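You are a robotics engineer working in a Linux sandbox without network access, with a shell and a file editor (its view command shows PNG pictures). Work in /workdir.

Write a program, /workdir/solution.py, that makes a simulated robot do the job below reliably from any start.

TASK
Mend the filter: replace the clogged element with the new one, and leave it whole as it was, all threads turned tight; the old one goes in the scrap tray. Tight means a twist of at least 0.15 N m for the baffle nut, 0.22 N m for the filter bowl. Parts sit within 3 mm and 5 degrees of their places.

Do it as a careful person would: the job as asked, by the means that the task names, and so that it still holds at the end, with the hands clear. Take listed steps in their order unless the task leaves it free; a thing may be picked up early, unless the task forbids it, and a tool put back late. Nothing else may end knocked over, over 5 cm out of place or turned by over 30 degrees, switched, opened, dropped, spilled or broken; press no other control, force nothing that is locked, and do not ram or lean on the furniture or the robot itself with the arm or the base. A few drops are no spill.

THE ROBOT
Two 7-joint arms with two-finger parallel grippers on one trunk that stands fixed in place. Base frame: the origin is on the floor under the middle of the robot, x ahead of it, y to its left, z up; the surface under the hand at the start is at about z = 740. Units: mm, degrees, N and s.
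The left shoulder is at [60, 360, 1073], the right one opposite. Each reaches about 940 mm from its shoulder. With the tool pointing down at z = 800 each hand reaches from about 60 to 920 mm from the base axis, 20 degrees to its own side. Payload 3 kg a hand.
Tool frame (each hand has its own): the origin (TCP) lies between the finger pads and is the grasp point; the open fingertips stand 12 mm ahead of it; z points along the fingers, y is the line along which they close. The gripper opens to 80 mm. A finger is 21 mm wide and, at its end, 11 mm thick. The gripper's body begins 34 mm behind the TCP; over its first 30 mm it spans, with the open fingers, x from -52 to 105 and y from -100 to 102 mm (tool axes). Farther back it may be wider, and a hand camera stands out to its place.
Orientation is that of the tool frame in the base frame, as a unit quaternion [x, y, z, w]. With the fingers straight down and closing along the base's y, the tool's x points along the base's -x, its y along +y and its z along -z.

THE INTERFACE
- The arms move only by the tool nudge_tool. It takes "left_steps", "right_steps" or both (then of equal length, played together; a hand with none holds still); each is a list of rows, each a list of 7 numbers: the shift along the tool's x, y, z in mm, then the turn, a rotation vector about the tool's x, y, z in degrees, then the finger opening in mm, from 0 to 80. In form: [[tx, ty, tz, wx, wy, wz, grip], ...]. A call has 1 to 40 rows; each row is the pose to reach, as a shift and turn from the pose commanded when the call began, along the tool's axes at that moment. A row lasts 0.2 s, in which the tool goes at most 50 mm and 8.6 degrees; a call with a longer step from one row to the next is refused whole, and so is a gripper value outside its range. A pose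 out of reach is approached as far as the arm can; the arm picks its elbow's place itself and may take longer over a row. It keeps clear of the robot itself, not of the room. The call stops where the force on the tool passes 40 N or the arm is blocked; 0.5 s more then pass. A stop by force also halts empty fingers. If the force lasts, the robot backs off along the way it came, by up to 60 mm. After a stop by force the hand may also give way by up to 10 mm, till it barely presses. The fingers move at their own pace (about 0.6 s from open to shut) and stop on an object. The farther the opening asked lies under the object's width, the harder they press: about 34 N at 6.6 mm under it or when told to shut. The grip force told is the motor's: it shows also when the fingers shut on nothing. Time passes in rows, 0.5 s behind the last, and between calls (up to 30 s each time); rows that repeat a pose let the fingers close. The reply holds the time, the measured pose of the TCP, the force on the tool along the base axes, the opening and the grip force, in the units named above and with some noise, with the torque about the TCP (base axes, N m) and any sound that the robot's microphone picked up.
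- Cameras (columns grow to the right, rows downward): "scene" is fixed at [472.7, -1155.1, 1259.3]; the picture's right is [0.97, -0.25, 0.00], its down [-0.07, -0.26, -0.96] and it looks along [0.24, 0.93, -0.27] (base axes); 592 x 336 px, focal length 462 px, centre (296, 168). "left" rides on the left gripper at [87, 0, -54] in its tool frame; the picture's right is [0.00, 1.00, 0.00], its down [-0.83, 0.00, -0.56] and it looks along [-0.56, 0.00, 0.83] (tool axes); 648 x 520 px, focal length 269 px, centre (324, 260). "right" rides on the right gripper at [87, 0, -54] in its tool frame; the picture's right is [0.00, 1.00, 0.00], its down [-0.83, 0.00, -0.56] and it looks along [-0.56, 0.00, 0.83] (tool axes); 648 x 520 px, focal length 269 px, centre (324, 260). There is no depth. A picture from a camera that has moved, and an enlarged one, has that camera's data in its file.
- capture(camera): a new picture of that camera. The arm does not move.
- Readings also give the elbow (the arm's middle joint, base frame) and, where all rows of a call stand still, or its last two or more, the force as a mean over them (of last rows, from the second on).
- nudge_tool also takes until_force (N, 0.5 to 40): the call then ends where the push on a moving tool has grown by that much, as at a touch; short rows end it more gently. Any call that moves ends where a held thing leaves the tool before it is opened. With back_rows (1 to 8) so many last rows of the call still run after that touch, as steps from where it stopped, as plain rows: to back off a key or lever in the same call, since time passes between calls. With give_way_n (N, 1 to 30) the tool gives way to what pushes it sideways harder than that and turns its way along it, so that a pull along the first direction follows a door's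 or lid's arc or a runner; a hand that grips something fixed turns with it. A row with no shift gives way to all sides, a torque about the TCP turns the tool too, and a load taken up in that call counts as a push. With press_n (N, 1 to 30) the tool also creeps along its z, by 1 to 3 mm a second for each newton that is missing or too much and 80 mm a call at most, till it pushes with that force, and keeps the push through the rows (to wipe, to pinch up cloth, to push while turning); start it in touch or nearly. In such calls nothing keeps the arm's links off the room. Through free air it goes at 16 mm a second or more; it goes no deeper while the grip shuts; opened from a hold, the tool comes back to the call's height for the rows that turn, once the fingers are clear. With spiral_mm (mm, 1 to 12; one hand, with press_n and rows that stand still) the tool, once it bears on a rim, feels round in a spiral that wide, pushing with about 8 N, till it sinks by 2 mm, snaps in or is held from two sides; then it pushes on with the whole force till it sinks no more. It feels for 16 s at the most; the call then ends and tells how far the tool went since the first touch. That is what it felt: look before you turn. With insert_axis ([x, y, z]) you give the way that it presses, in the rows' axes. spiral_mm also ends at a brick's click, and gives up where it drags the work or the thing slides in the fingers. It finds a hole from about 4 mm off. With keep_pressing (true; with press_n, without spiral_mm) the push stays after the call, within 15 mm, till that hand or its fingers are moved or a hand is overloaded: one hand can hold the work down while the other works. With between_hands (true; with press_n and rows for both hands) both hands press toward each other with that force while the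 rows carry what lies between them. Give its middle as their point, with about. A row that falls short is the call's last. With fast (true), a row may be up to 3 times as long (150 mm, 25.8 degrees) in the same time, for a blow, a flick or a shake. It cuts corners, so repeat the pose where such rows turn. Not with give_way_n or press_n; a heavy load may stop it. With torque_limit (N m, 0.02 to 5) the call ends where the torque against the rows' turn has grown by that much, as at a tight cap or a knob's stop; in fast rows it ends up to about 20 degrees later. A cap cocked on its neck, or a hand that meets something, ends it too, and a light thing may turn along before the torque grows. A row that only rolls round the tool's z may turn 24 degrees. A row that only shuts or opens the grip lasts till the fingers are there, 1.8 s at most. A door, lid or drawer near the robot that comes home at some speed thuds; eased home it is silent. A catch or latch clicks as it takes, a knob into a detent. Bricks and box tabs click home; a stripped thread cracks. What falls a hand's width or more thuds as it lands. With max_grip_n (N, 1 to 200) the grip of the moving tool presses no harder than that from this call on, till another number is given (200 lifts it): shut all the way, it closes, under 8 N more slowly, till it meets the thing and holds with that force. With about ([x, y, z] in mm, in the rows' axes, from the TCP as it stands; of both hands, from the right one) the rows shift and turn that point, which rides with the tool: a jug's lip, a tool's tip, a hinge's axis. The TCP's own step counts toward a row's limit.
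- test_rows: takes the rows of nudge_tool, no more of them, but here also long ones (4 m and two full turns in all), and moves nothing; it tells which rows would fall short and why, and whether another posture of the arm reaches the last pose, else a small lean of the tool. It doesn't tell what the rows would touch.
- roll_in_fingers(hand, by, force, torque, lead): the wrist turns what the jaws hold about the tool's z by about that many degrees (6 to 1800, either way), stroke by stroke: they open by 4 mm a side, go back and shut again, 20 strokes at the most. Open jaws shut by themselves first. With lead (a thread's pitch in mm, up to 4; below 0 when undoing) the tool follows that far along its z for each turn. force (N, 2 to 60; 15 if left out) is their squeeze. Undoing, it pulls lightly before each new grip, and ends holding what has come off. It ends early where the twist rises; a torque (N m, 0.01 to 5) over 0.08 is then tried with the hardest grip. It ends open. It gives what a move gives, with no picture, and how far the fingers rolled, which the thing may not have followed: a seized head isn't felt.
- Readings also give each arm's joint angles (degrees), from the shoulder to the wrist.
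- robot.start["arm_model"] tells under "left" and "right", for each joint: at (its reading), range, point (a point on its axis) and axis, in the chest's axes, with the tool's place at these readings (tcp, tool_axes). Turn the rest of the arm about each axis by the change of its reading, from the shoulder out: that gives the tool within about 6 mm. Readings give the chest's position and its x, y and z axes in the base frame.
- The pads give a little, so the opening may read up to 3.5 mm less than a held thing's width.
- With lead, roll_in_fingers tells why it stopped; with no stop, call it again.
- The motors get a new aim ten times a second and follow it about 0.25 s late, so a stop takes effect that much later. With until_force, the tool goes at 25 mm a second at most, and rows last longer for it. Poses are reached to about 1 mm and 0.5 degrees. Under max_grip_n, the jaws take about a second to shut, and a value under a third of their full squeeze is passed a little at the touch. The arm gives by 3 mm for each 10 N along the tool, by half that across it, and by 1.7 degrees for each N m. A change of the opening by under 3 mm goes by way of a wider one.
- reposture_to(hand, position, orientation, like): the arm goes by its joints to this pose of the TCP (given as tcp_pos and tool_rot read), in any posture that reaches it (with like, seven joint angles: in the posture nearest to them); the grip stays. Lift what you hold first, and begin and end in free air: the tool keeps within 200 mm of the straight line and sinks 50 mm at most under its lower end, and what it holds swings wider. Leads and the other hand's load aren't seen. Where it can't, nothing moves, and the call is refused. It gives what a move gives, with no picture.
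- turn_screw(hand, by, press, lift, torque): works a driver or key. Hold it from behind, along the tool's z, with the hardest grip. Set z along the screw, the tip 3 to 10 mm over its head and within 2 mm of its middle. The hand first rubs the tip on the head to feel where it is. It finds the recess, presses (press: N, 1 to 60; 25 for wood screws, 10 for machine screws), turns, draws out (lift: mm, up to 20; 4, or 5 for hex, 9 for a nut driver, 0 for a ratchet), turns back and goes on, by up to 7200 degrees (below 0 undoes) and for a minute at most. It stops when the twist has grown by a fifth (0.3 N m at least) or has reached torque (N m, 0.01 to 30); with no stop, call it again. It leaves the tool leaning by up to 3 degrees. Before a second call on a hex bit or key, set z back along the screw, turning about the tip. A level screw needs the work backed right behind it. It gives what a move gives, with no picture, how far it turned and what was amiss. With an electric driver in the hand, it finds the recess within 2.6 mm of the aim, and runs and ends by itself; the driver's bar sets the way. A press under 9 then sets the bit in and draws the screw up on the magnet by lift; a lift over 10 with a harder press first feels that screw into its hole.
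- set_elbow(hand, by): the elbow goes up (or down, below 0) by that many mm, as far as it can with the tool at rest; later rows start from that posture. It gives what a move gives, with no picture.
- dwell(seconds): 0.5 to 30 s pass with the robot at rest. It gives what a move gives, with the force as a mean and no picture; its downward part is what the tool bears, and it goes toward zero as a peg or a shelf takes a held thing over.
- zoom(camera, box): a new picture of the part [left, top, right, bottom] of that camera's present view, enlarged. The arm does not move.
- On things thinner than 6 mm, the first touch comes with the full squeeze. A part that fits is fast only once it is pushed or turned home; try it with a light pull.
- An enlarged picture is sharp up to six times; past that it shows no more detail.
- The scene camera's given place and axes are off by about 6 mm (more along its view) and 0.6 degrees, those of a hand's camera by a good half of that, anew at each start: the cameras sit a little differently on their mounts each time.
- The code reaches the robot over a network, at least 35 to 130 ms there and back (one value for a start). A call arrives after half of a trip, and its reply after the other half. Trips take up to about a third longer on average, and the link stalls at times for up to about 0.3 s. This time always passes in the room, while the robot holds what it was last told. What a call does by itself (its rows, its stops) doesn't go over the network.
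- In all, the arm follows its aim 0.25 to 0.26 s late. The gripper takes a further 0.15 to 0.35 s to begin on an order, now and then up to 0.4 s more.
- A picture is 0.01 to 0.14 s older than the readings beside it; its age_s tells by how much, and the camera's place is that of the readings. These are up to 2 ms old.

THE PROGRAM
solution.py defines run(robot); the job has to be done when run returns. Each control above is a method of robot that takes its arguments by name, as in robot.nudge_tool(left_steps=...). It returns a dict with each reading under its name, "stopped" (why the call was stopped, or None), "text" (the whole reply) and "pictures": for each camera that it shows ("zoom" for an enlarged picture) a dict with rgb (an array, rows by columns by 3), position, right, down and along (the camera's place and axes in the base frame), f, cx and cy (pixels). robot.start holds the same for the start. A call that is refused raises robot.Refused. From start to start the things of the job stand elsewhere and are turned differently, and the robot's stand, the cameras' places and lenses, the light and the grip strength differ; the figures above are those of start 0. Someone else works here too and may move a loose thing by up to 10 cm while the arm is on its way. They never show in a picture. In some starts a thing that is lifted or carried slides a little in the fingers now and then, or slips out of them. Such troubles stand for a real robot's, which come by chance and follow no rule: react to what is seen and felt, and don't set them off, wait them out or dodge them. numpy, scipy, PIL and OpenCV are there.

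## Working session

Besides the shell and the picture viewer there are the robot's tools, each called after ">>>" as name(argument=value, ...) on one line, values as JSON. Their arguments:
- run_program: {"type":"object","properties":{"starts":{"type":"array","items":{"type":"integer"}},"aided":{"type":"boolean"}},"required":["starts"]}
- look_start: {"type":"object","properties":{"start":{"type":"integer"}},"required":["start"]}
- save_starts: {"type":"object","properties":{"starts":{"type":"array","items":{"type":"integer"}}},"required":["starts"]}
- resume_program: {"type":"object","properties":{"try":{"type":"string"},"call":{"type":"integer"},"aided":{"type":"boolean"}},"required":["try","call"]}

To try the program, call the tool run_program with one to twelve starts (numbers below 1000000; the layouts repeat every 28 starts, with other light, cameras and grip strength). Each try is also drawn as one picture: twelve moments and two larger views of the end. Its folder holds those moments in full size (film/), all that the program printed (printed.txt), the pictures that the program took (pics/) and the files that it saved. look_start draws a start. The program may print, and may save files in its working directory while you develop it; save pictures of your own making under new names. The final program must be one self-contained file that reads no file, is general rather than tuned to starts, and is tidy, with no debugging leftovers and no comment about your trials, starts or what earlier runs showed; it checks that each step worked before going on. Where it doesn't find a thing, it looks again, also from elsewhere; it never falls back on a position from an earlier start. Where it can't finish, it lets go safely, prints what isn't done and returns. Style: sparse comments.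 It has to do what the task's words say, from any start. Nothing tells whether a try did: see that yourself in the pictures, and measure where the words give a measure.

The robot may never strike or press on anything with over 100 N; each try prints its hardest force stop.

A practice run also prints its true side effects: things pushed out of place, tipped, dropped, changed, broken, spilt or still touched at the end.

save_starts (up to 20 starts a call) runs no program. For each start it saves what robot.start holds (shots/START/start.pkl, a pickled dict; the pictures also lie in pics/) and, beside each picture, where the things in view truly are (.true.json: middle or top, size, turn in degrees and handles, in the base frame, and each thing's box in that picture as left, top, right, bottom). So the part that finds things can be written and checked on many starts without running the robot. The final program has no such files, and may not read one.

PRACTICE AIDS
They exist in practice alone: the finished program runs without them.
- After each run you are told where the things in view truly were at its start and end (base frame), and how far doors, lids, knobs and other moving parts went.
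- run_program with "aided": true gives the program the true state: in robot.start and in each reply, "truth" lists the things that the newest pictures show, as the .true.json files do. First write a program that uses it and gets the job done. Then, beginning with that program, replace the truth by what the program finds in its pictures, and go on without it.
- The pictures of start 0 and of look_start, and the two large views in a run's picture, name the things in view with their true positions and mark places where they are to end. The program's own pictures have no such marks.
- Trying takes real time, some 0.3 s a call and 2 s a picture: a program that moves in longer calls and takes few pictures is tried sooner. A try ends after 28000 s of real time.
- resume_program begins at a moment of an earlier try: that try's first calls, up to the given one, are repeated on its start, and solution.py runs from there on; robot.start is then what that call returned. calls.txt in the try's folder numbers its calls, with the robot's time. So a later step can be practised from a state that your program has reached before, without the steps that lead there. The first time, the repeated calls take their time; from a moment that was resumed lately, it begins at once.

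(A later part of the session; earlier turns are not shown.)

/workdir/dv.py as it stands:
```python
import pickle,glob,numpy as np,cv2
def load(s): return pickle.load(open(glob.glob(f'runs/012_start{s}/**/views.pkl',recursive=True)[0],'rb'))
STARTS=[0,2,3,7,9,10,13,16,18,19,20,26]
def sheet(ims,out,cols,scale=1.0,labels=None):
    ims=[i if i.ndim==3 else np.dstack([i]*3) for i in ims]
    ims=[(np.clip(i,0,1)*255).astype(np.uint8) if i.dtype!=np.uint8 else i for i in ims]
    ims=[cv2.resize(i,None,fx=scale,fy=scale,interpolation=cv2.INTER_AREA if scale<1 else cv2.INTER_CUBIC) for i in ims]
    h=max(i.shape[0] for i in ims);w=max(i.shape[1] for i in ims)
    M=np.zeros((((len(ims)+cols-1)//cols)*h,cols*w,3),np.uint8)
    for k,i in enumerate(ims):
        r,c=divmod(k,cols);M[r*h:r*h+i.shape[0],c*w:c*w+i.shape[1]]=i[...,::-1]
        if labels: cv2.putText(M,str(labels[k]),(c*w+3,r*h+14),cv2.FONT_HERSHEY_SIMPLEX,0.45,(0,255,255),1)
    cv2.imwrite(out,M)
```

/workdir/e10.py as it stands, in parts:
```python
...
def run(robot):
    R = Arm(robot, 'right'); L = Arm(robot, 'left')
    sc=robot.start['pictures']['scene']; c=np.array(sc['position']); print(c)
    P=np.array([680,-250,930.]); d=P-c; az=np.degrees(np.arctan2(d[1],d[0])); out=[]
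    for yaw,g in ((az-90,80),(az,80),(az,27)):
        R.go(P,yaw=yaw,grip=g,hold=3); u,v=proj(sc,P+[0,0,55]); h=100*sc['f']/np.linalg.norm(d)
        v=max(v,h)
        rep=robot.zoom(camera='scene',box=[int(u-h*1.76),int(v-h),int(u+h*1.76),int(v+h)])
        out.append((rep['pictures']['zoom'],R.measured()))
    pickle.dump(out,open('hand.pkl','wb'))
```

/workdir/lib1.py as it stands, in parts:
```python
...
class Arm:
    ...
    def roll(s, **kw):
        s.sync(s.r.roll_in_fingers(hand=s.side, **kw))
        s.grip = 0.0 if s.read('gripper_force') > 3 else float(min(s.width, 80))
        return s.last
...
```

View /tmp/a.png

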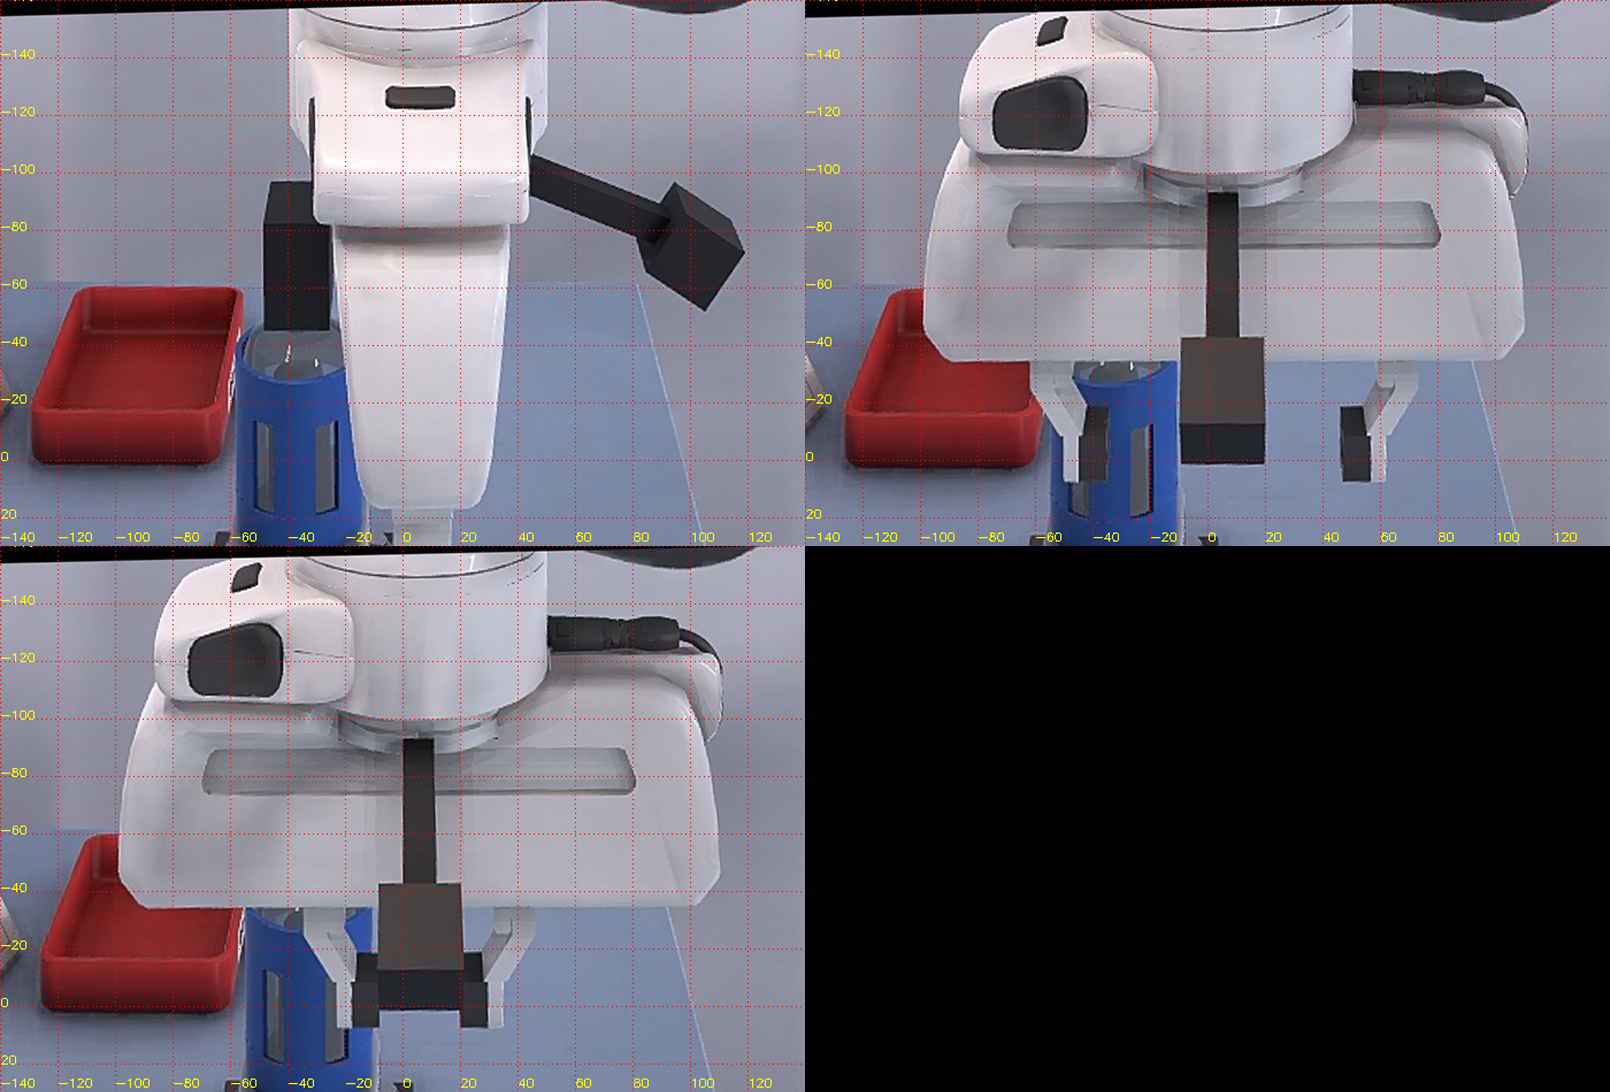

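```bash
mkdir -p /workdir/src; cd /workdir; cat > src/a_base.py <<'E'
"""Replace the element of the air filter: take it apart, scrap the old element, build it up again."""
from dataclasses import dataclass

import cv2
import numpy as np
from scipy import ndimage
from scipy.spatial.transform import Rotation as Rot

TABLE = 740.0
UP = np.array([0.0, 0.0, 1.0])
DOWN = Rot.from_quat([0, 1, 0, 0])
BENCH = (480, 1000, -700, 460)  # x and y range that is searched and mapped


class Failed(Exception):
    """The job cannot go on."""


class Retry(Exception):
    """A step went amiss and may be tried again."""


@dataclass(frozen=True)
class Part:
    """A round part; heights count along its axis from its foot."""
    name: str
    look: tuple       # (colour, radius, from, to) of what the cameras see
    body: tuple       # (radius, from, to) of what the hand must miss
    length: float
    hold: float       # height of the TCP in a grip from above
    width: float      # opening in that grip
    seat: float       # height of its foot above the table when fitted
    lean_ok: float    # tilt from which it safely drops back on its foot
    squeeze: float
    either_way: bool = False
    pitch: float = 0.0
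    turns: float = 0.0
    tight: float = 0.0

    @property
    def radius(self):
        return max(r for r, _, _ in self.body)


GUARD = Part('bowl guard', (('blue', 28.5, 0, 76),), ((28.5, 0, 76),), 76, 70, 57, 56, 18, 22, True)
BOWL = Part('filter bowl', (('dark', 24, 0, 10), ('brass', 5.8, 84, 90), ('dark', 4, 90, 102)),
            ((24, 0, 80), (6, 80, 102)), 102, 71, 47, 56, 10, 25, pitch=2.0, turns=3.0, tight=0.22)
NUT = Part('baffle nut', (('dark', 16.5, 0, 3.5), ('dark', 10.5, 3.5, 19)), ((16.5, 0, 3.5), (10.5, 3.5, 19)),
           19, 18, 21, 102, 35, 22, pitch=1.0, turns=6.0, tight=0.15)
OLD = Part('clogged element', (('brown', 13.5, 0, 36),), ((13.5, 0, 36),), 36, 27, 26, 66, 18, 16, True)
NEW = Part('new element', (('white', 13.5, 0, 36),), ((13.5, 0, 36),), 36, 27, 26, 66, 18, 16, True)


@dataclass
class Pose:
    """Middle and foot-to-top axis of a part, with how well the pictures bear it out."""
    mid: np.ndarray
    axis: np.ndarray
    score: float = 0.0

    @property
    def tilt(self):
        return float(np.degrees(np.arccos(np.clip(self.axis[2], -1, 1))))

    def at(self, part, height):
        return self.mid + self.axis * (height - part.length / 2)


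def unit(v):
    v = np.asarray(v, float)
    return v / np.maximum(np.linalg.norm(v, axis=-1, keepdims=True), 1e-9)


def norm(v):
    return float(np.linalg.norm(v))


def wrap(angle, period=360.0):
    return (angle + period / 2) % period - period / 2


def heading(angle):
    return np.array([np.cos(np.radians(angle)), np.sin(np.radians(angle))])


def bearing(v):
    return float(np.degrees(np.arctan2(v[1], v[0])))


def ramp(x, lo, hi):
    return np.clip((x - lo) / (hi - lo), 0, 1)

E
cat > src/b_vision.py <<'E'

# ---------------------------------------------------------------- pictures

class Camera:
    """What is learnt about one camera: its colour cast and how it sits on its mount."""

    def __init__(self):
        self.cast = None
        self.shift = np.zeros(3)
        self.turn = np.zeros(3)


class View:
    """One picture, with soft masks for the colours of the job, judged against the table's colour."""

    def __init__(self, pic, camera, opening=None):
        self.camera, self.opening = camera, opening
        self.f, self.centre = float(pic['f']), np.array([pic['cx'], pic['cy']], float)
        self.given_eye = np.array(pic['position'], float)
        self.given_axes = np.array([pic['right'], pic['down'], pic['along']], float)
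        self.aim()
        self.masks = {}
        logs = np.log(cv2.GaussianBlur(pic['rgb'].astype(np.float32), (0, 0), 0.8) + 2)
        self.size = np.array(logs.shape[1::-1])
        tint = logs[..., [0, 2]] - logs[..., [1]]
        light = logs.mean(-1)
        if camera.cast is None:
            camera.cast = self.table_tint(tint)
        self.u, self.v = np.moveaxis(tint - camera.cast, -1, 0)
        bare = np.hypot(self.u, self.v) < 0.04
        self.light = light - (np.median(light[bare]) if bare.mean() > 0.04 else np.median(light))

    def table_tint(self, tint):
        x, y = np.mgrid[560:900:5, -400:250:5]
        uv, _ = self.project(np.dstack([x, y, np.full(x.shape, TABLE)]).reshape(-1, 3))
        uv = uv[np.all((uv > 0) & (uv < self.size - 1), axis=1)].astype(int)
        seen = tint[uv[:, 1], uv[:, 0]]
        cast = np.median(seen, axis=0)
        return np.median(seen[np.linalg.norm(seen - cast, axis=1) < 0.08], axis=0).astype(np.float32)

    def aim(self):
        self.eye = self.given_eye + self.camera.shift @ self.given_axes
        self.axes = Rot.from_rotvec(self.camera.turn).as_matrix().T @ self.given_axes

    def project(self, points):
        q = (points - self.eye) @ self.axes.T
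        depth = np.maximum(q[..., 2], 1.0)
        return self.centre - 0.5 + self.f * q[..., :2] / depth[..., None], depth

    def mask(self, colour):
        if colour not in self.masks:
            u, v, light = self.u, self.v, self.light
            grey = np.hypot(u - 0.11, v + 0.15)
            self.masks[colour] = {
                'table': lambda: ramp(np.hypot(u, v), 0.085, 0.055) * ramp(light, -1.0, -0.8),
                'blue': lambda: ramp(v - u, 0.25, 0.5) * ramp(v, 0.1, 0.2),
                'red': lambda: ramp(u + v, 0.3, 0.6) * ramp(u, 0.5, 0.7),
                'green': lambda: ramp(-u, 0.1, 0.25) * ramp(-v, 0.25, 0.45),
                'white': lambda: ramp(u - v, 0.07, 0.19) * ramp(grey, 0.2, 0.14) * ramp(light, -1.15, -0.85),
                'brown': lambda: ramp(u - v, 0.35, 0.65) * ramp(u + v, 0.5, 0.25) * ramp(light, 0.0, -0.25)
                * ramp(u, 0.15, 0.25),
                'brass': lambda: ramp(-v, 0.35, 0.6) * ramp(u, 0.0, 0.12) * ramp(u + v, 0.0, -0.2),
                'dark': lambda: ramp(light, -0.45, -0.85) * ramp(grey, 0.45, 0.3),
            }[colour]().astype(np.float32)
        return self.masks[colour]

    def sample(self, image, uv, outside=0.0):
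        flat = np.clip(uv, -9, 9999).astype(np.float32).reshape(-1, 2)
        pad = np.zeros((-len(flat) % 1024, 2), np.float32)
        out = cv2.remap(image, np.vstack([flat, pad]).reshape(-1, 1024, 2), None, cv2.INTER_LINEAR,
                        borderMode=cv2.BORDER_CONSTANT, borderValue=outside)
        return out.ravel()[:len(flat)].reshape(uv.shape[:-1])

    def colour_at(self, colour, points, outside=0.0):
        return self.sample(self.mask(colour), self.project(points)[0], outside)


ARC = np.linspace(-1, 1, 19)
SIDE = np.linspace(0, 1, 14)[1:-1]
ALONG = np.concatenate([0 * ARC, SIDE, 0 * ARC + 1, SIDE[::-1]])


def outline_score(view, part, mids, axes, gap):
    """For many poses at once: the share of the part's outline that has its colour within and not without."""
    foot = mids - axes * part.length / 2
    sight = view.eye - foot
    height = np.sum(sight * axes, axis=1, keepdims=True)
    across = sight - height * axes
    e1 = unit(across)
    frame = np.stack([e1, np.cross(axes, e1), axes], axis=1)
    gap = max(gap, 0.9 * norm(sight[0]) / view.f)
    score = total = 0.0
    for colour, radius, z0, z1 in part.look:
        half = np.arccos(np.clip(radius / np.maximum(np.linalg.norm(across, axis=1, keepdims=True), 1e-6), 0, 1))
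        near, far = half * ARC, np.pi - (np.pi - half) * ARC
        angle = np.hstack([np.where(height < z0, far, near), half + 0 * SIDE,
                           np.where(height > z1, far, near)[:, ::-1], -half + 0 * SIDE])
        ring = np.stack([np.cos(angle), np.sin(angle), 0 * angle], axis=-1)
        edge = foot[:, None] + (ring * radius + np.outer(z0 + ALONG * (z1 - z0), UP)) @ frame
        out = (ring + np.outer(2 * ALONG - 1, UP)) @ frame
        inner, depth = view.project(edge - out * min(gap, 0.6 * radius, 0.5 * (z1 - z0)))
        outer, _ = view.project(edge + out * min(gap, 0.6 * radius, 0.5 * (z1 - z0)))
        weight = np.linalg.norm(np.roll(inner + outer, 1, axis=1) - np.roll(inner + outer, -1, axis=1), axis=-1)
        inside = view.sample(view.mask(colour), inner, 0.5)
        outside = view.sample(view.mask(colour), outer, 0.5)
        score = score + np.sum(weight * (inside - outside - 0.2 * (1 - inside)), axis=1)
        total = total + weight.sum(axis=1)
    return score / np.maximum(total, 1e-6)


def support(views, part, pose, gap=1.0):
    return float(np.mean([outline_score(v, part, pose.mid[None], pose.axis[None], gap)[0] for v in views]))


def fit(views, part, guess, shifts, tilts=(), rounds=16):
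    """Refine a pose by a shrinking random search along the given shift (mm) and tilt (radian) vectors."""
    shifts, tilts = np.reshape(shifts, (-1, 3)), np.reshape(tilts, (-1, 3))
    k, n = len(shifts), len(shifts) + len(tilts)
    rng = np.random.default_rng(0)
    mean, cov = np.zeros(n), np.eye(n)

    def poses(x):
        return guess.mid + x[:, :k] @ shifts, unit(guess.axis + x[:, k:] @ tilts)

    gap = min(4.0, 0.8 * np.linalg.norm(shifts, axis=1).max())
    for gap in np.geomspace(gap, 0.3, rounds):
        x = rng.multivariate_normal(mean, cov, 50 * n)
        x[0] = mean
        mids, axes = poses(x)
        best = x[np.argsort(-sum(outline_score(v, part, mids, axes, gap) for v in views))[:6 * n]]
        cov = 0.25 * cov + 0.75 * (best - mean).T @ (best - mean) / len(best)
        mean = best.mean(axis=0)
    pose = Pose(*(a[0] for a in poses(mean[None])))
    if part.either_way and pose.axis @ guess.axis < 0:
        pose.axis = -pose.axis
    pose.score = support(views, part, pose)
    return pose


def fit_free(views, part, guess, spread=4.0, tilt=0.15):
    a = unit(np.cross(guess.axis, [0.6, 0.7, 0.39]))
    return fit(views, part, guess, spread * np.eye(3), tilt * np.array([a, np.cross(guess.axis, a)]), 20)


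def calibrate(views, guard):
    """Solve for the guard's place and the hand cameras' mounts from where each picture puts the guard."""
    cameras = list({id(v.camera): v.camera for v in views}.values())
    n = 3 + 6 * len(cameras)
    prior = np.diag([0.01, 0.01, 2.0] + ([1 / 3.0] * 3 + [1 / 0.006] * 3) * len(cameras))
    rows, sums = [prior], [prior @ np.r_[guard.mid, np.zeros(n - 3)]]
    for view in views:
        seen = fit([view], GUARD, guard, 5 * np.eye(3), rounds=22)
        if seen.score < 0.45:
            continue
        q = view.axes @ (seen.mid - view.eye)
        sight = unit(seen.mid - view.eye)
        weight = (np.eye(3) - np.outer(sight, sight)) / 0.6 + np.outer(sight, sight) / (0.6 + (norm(q) / 220) ** 2)
        row = np.zeros((3, n))
        k = 3 + 6 * cameras.index(view.camera)
        row[:, :3] = np.eye(3)
        row[:, k:k + 3] = -view.given_axes.T
        row[:, k + 3:k + 6] = -view.given_axes.T @ np.cross(np.eye(3), q).T
        rows.append(weight @ row)
        sums.append(weight @ (view.given_eye + q @ view.given_axes))
    x = np.linalg.lstsq(np.vstack(rows), np.concatenate(sums), rcond=None)[0]
    for k, camera in enumerate(cameras):
        camera.shift, camera.turn = x[3 + 6 * k:6 + 6 * k], x[6 + 6 * k:9 + 6 * k]
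    return x[:3], len(rows) - 1

E
cat src/a_base.py src/b_vision.py > vis.py
cat > /tmp/t1.py <<'E'
import sys,time; sys.path.insert(0,'/workdir')
from dv import *
from vis import *
np.set_printoptions(precision=2,suppress=True,linewidth=220)
for s in STARTS:
    V=load(s); T={}
    for x in V:
        for t in x[3]: T[t['name']]=t
    F=np.array(T['bowl guard']['centre'])
    cams={k:Camera() for k in('scene','left','right')}
    views={}
    for tag,side,pic,tr,_ in V: views[tag+side[0]]=View(pic,cams[side])
    t=time.time()
    zs=[v for k,v in views.items() if 'z' in k]
    P,n=calibrate(zs,Pose(F+[3,-3,0],UP))
    for v in views.values(): v.aim()
    print(s,P-F,n,'R',cams['right'].shift,np.degrees(cams['right'].turn),'L',cams['left'].shift,np.degrees(cams['left'].turn),round(time.time()-t,1))
    fs=[fit([v],GUARD,Pose(F,UP),3*np.eye(3)) for v in zs]
    print('    ',*[np.r_[f.mid-F,f.score].round(1) for f in fs])
E
python3 /tmp/t1.py
```

```text
0 [ 0.85  0.14 -0.13] 6 R [ 0.66  0.07 -7.27] [ 0.12 -0.99 -0.16] L [-3.19  0.51  1.79] [-0.25  0.21 -0.16] 0.5
     [ 5.2  8.2 -7.6  0.7] [ 3.2 -4.7 -5.4  0.7] [ 2.8 -5.2 -4.   0.7] [ 1.6 -0.2 -1.9  0.7] [ 0.8 -0.5 -0.6  0.8] [ 0.   0.7 -0.1  0.7]
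2 [-0.23  0.37 -0.18] 6 R [ 1.57  1.77 -5.01] [ 0.1  -0.48 -0.29] L [-2.37 -2.59 -3.62] [-0.19  0.36  0.08] 0.4
     [ 2.9  6.  -5.4  0.7] [ 1.6 -3.7 -4.3  0.7] [ 1.7 -2.8 -0.4  0.5] [-0.1  0.8 -1.3  0.7] [ 0.   0.1 -0.6  0.8] [-1.   0.7 -0.2  0.8]
3 [-0.15 -0.2  -0.32] 6 R [ 4.85 -0.93 -7.26] [ 0.15 -0.69 -0.11] L [-1.25 -1.3  -8.56] [-0.09  0.03  0.51] 0.4
     [ 3.3  6.1 -5.9  0.7] [ 4.1 -6.2 -7.3  0.8] [ 1.5 -4.9 -4.1  0.6] [-0.2 -1.2 -0.3  0.7] [-0.7  0.  -1.   0.8] [-0.5  0.4 -1.8  0.7]
7 [-0.15 -0.58 -0.08] 6 R [ 3.59  3.14 -2.98] [-0.01 -0.49 -0.2 ] L [-1.32 -2.78 -0.07] [-0.06  0.41  0.19] 0.5
     [ 3.4  5.7 -5.9  0.7] [ 2.5 -5.5 -5.1  0.7] [ 1.5 -3.5 -1.   0.6] [ 0.  -0.9 -0.1  0.8] [-0.7 -0.6 -0.7  0.8] [-0.2  0.1 -0.2  0.7]
9 [-0.13 -0.24 -0.07] 6 R [ 0.58 -1.64 -1.32] [ 0.09 -0.89  0.01] L [ 2.07 -0.04 -2.63] [-0.32  0.6  -0.12] 0.4
     [ 3.4  6.8 -5.6  0.6] [ 1.8 -4.4 -4.3  0.7] [ 1.2 -2.2  0.3  0.5] [-0.2 -0.8 -1.   0.6] [-0.   0.4 -0.7  0.8] [0.6 0.1 0.7 0.7]
10 [-0.01  0.82 -0.22] 6 R [ 1.02  4.61 -3.65] [-0.28 -0.47  0.22] L [-2.2   0.97 -2.27] [-0.24  0.03 -0.17] 0.3
     [ 2.7  6.1 -5.3  0.7] [ 2.6 -3.8 -5.6  0.7] [ 1.5 -3.6 -3.5  0.7] [-0.1  0.2 -1.   0.7] [-0.1  1.   0.7  0.9] [-0.3  1.  -1.6  0.8]
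13 [ 0.02  0.76 -0.05] 6 R [ 5.11 -2.77 -4.25] [ 0.26 -0.47 -0.19] L [ 1.86 -0.18 -0.08] [-0.28  0.61 -0.2 ] 0.5
     [ 3.   5.9 -4.6  0.7] [ 1.9 -3.4 -4.2  0.7] [ 1.2 -0.6  1.   0.5] [-0.   0.8 -1.1  0.6] [0.2 0.5 0.5 0.8] [-0.6  0.9 -0.7  0.7]
16 [ 0.46  0.36 -0.18] 6 R [-0.31  1.72 -5.89] [ 0.06 -0.43 -0.22] L [-0.57  0.03 -0.4 ] [-0.22  0.27 -0.28] 0.5
     [ 6.1  9.8 -9.7  0.6] [ 2.9 -4.3 -5.4  0.7] [ 2.9 -8.6 -8.   0.4] [ 0.4  0.9 -0.1  0.7] [ 0.8  0.3 -0.9  0.8] [-0.2  0.6 -0.5  0.8]
18 [-0.24  0.41 -0.14] 6 R [-2.42  0.96 -5.78] [-0.01 -0.43 -0.02] L [-1.28 -2.06 -1.12] [-0.1   0.16 -0.49] 0.3
     [ 2.6  5.6 -5.2  0.7] [ 1.6 -3.5 -4.7  0.7] [ 1.1 -2.4 -0.2  0.6] [-0.2  0.5 -0.5  0.7] [-0.   0.9 -0.6  0.8] [-0.4  0.6 -0.4  0.8]
19 [-0.1   0.9  -0.02] 6 R [3.1  0.29 2.38] [-0.08 -0.5   0.12] L [-1.53  1.32 -2.22] [-0.36  0.28 -0.13] 0.4
     [  5.3  11.2 -10.5   0.6] [ 3.5 -5.8 -7.4  0.7] [ 2.  -5.2 -4.1  0.5] [-0.6  0.5 -0.6  0.8] [-0.1  1.2  0.9  0.7] [ 0.2  1.  -0.3  0.7]
20 [ 0.66 -0.7  -0.14] 6 R [ 1.18 -0.73 -5.95] [ 0.23 -0.77 -0.32] L [-0.65  0.85 -0.32] [-0.31  0.49  0.27] 0.3
     [ 4.2  5.6 -5.6  0.7] [ 1.5 -3.1 -2.1  0.7] [ 2.8 -6.9 -4.9  0.6] [ 0.8 -1.2 -0.2  0.7] [ 0.3 -0.7 -0.8  0.8] [-0.  -0.1 -1.7  0.7]
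26 [-0.65 -0.16 -0.23] 6 R [ 2.37  0.59 -7.88] [ 0.13 -0.55 -0.19] L [-1.21 -2.36 -3.45] [-0.12  0.35  0.25] 0.4
     [ 2.1  4.8 -4.7  0.7] [ 2.2 -5.3 -5.6  0.7] [ 1.9 -7.9 -6.   0.6] [-0.5 -0.7 -1.8  0.6] [-0.9 -0.3 -0.1  0.8] [-1.1  0.4 -0.8  0.8]
```

```bash
cd /workdir && ls && ls src && cat lib1.py && cat src/a_base.py
```

```text
dv.py
e1.py
e10.py
e2.py
e3.py
e4.py
e5.py
e6.py
e7.py
e8.py
e9.py
lib0.py
lib1.py
mont.py
pics
runs
shots
solution.py
src
start0
tab.py
vis.py
a_base.py
b_vision.py
import numpy as np, cv2
from scipy.spatial.transform import Rotation as Rot
np.set_printoptions(precision=1,suppress=True,linewidth=200)
DOWN = Rot.from_quat([0, 1, 0, 0])

def orient(yaw, lean=(0, 0)):
    """Tool down, turned by yaw, then leant so that it points toward lean (degrees along base x, y)."""
    return Rot.from_rotvec([lean[1], -lean[0], 0], degrees=True) * Rot.from_euler('z', yaw, degrees=True) * DOWN

def split(R):
    z = R.apply([0, 0, 1])
    h = np.hypot(z[0], z[1])
    lean = np.degrees(np.arctan2(h, -z[2])) * z[:2] / max(h, 1e-9)
    x = (orient(0, lean) * DOWN.inv()).inv().apply(R.apply([-1, 0, 0]))
    return np.degrees(np.arctan2(x[1], x[0])), lean

def wrap(a):
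    return (a + 180) % 360 - 180

class Arm:
    def __init__(s, robot, side):
        s.r, s.side = robot, side
        s.sign = 1 if side == 'left' else -1
        s.shoulder = np.array([60, 360 * s.sign, 1073.])
        s.last = robot.start if 'clock' in robot.start and side+'_tcp_pos' in robot.start else robot.dwell(seconds=0.5)
        s.sync()
        s.grip = float(np.clip(s.width, 0, 80)) if s.last[side+'_gripper_force']<3 else 0.0
    def read(s, k): return s.last[f'{s.side}_{k}']
    @property
    def width(s): return s.read('grip_width')
    @property
    def R(s): return orient(s.yaw, s.lean)
    def measured(s):
        p = np.array(s.read('tcp_pos'), float)
        yaw, lean = split(Rot.from_quat(s.read('tool_rot')))
        d = p - s.shoulder
        guess = np.degrees(np.arctan2(d[1], d[0])) + s.sign * s.read('joint angles')[6]
        return p, guess + wrap(yaw - guess), lean
    def sync(s, rep=None):
        if rep: s.last = rep
        s.p, s.yaw, s.lean = s.measured()
    def go(s, p=None, yaw=None, lean=None, grip=None, step=40.0, turn=8.0, hold=0, **kw):
        p = s.p if p is None else np.asarray(p, float)
        yaw = s.yaw if yaw is None else yaw
        lean = s.lean if lean is None else np.asarray(lean, float)
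        if grip is not None: s.grip = grip
        n = max(1, int(np.ceil(max(np.linalg.norm(p - s.p) / step, (abs(yaw - s.yaw) + np.linalg.norm(lean - s.lean)) / turn))))
        way = [(s.p + (p - s.p) * t, s.yaw + (yaw - s.yaw) * t, s.lean + (lean - s.lean) * t) for t in np.arange(1, n + 1) / n]
        way += [way[-1]] * hold
        size = min(40, int(170 / turn)) if abs(yaw-s.yaw)>170 else 40
        for i in range(0, len(way), size):
            part = way[i:i + size]
            inv = s.R.inv()
            rows = [[*map(float, inv.apply(q - s.p)), *map(float, (inv * orient(a, l)).as_rotvec(degrees=True)), float(s.grip)] for q, a, l in part]
            s.last = s.r.nudge_tool(**{s.side + '_steps': rows}, **kw)
            s.p, s.yaw, s.lean = part[-1]
            mp, my, ml = s.measured()
            if s.last['stopped'] or 'press_n' in kw or 'give_way_n' in kw or np.linalg.norm(mp - s.p) > 5 or abs(my - s.yaw) + np.linalg.norm(ml - s.lean) > 3:
                s.sync()
                if s.last['stopped']:
                    if 'until_force' not in kw: s.show('STOP')
                    break
            elif np.linalg.norm(s.read('wrist_force')) < 2.5:
                s.p = s.p + 0.35 * (mp - s.p)
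                s.yaw += 0.5 * (my - s.yaw); s.lean = s.lean + 0.5 * (ml - s.lean)
        return s.last
    def roll(s, **kw):
        s.sync(s.r.roll_in_fingers(hand=s.side, **kw))
        s.grip = 0.0 if s.read('gripper_force') > 3 else float(min(s.width, 80))
        return s.last
    def show(s, tag):
        rep = s.last; p, yaw, lean = s.measured()
        print(f"{tag} t{rep['clock']} p{p} yaw{yaw:.1f} lean{lean} F{s.read('wrist_force')} T{s.read('wrist_torque')} w{s.width} gf{s.read('gripper_force')}", (rep['stopped'] or '')[:200].replace('; the commanded pose now lies on the row\'s line, as far along as the tool got',''))
        ex=[l for l in rep['text'].split('\n') if not l.startswith(('left','right','clock','chest','stopped','stops so'))]
        if ex: print('    ', ex)

def proj(pic, P):
    d = np.asarray(P, float) - np.array(pic['position'])
    z = d @ np.array(pic['along'])
    return np.stack([pic['cx'] + pic['f'] * (d @ np.array(pic['right'])) / z, pic['cy'] + pic['f'] * (d @ np.array(pic['down'])) / z], -1)

def truth(rep, names=('bowl guard','filter bowl','baffle nut','clogged element','new element')):
    print('      T', '; '.join(f"{t['name']} {[int(x) for x in t['centre']]} y{t['yaw']:.0f} t{t['tilt']}" for t in rep.get('truth') or [] if t['name'] in names))
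    return {t['name']:t for t in rep.get('truth') or []}

def peek(robot, side, P, half=80):
    pic = robot.capture(camera=side)['pictures'][side]
    u, v = proj(pic, P)
    H, W = pic['rgb'].shape[:2]
    u = np.clip(u, half*W/H, W-half*W/H); v = np.clip(v, half, H-half)
    rep = robot.zoom(camera=side, box=[int(u-half*W/H), int(v-half), int(u+half*W/H), int(v+half)])
    return truth(rep)

def tq(R,n=6):
    t=[R.r.dwell(seconds=0.5)[R.side+'_wrist_torque'][2] for i in range(n)]
    return f'tz {np.mean(t):.3f} sd {np.std(t):.3f}'
def tr(robot,*names):
    rep=robot.zoom(camera='scene',box=[290,190,330,250]); return truth(rep,names)
"""Replace the element of the air filter: take it apart, scrap the old element, build it up again."""
from dataclasses import dataclass

import cv2
import numpy as np
from scipy import ndimage
from scipy.spatial.transform import Rotation as Rot

TABLE = 740.0
UP = np.array([0.0, 0.0, 1.0])
DOWN = Rot.from_quat([0, 1, 0, 0])
BENCH = (480, 1000, -700, 460)  # x and y range that is searched and mapped


class Failed(Exception):
    """The job cannot go on."""


class Retry(Exception):
    """A step went amiss and may be tried again."""


@dataclass(frozen=True)
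class Part:
    """A round part; heights count along its axis from its foot."""
    name: str
    look: tuple       # (colour, radius, from, to) of what the cameras see
    body: tuple       # (radius, from, to) of what the hand must miss
    length: float
    hold: float       # height of the TCP in a grip from above
    width: float      # opening in that grip
    seat: float       # height of its foot above the table when fitted
    lean_ok: float    # tilt from which it safely drops back on its foot
    squeeze: float
    either_way: bool = False
    pitch: float = 0.0
    turns: float = 0.0
    tight: float = 0.0

    @property
    def radius(self):
        return max(r for r, _, _ in self.body)


GUARD = Part('bowl guard', (('blue', 28.5, 0, 76),), ((28.5, 0, 76),), 76, 70, 57, 56, 18, 22, True)
BOWL = Part('filter bowl', (('dark', 24, 0, 10), ('brass', 5.8, 84, 90), ('dark', 4, 90, 102)),
            ((24, 0, 80), (6, 80, 102)), 102, 71, 47, 56, 10, 25, pitch=2.0, turns=3.0, tight=0.22)
NUT = Part('baffle nut', (('dark', 16.5, 0, 3.5), ('dark', 10.5, 3.5, 19)), ((16.5, 0, 3.5), (10.5, 3.5, 19)),
           19, 18, 21, 102, 35, 22, pitch=1.0, turns=6.0, tight=0.15)
OLD = Part('clogged element', (('brown', 13.5, 0, 36),), ((13.5, 0, 36),), 36, 27, 26, 66, 18, 16, True)
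NEW = Part('new element', (('white', 13.5, 0, 36),), ((13.5, 0, 36),), 36, 27, 26, 66, 18, 16, True)


@dataclass
class Pose:
    """Middle and foot-to-top axis of a part, with how well the pictures bear it out."""
    mid: np.ndarray
    axis: np.ndarray
    score: float = 0.0

    @property
    def tilt(self):
        return float(np.degrees(np.arccos(np.clip(self.axis[2], -1, 1))))

    def at(self, part, height):
        return self.mid + self.axis * (height - part.length / 2)


def unit(v):
    v = np.asarray(v, float)
    return v / np.maximum(np.linalg.norm(v, axis=-1, keepdims=True), 1e-9)


def norm(v):
    return float(np.linalg.norm(v))


def wrap(angle, period=360.0):
    return (angle + period / 2) % period - period / 2


def heading(angle):
    return np.array([np.cos(np.radians(angle)), np.sin(np.radians(angle))])


def bearing(v):
    return float(np.degrees(np.arctan2(v[1], v[0])))


def ramp(x, lo, hi):
    return np.clip((x - lo) / (hi - lo), 0, 1)
```

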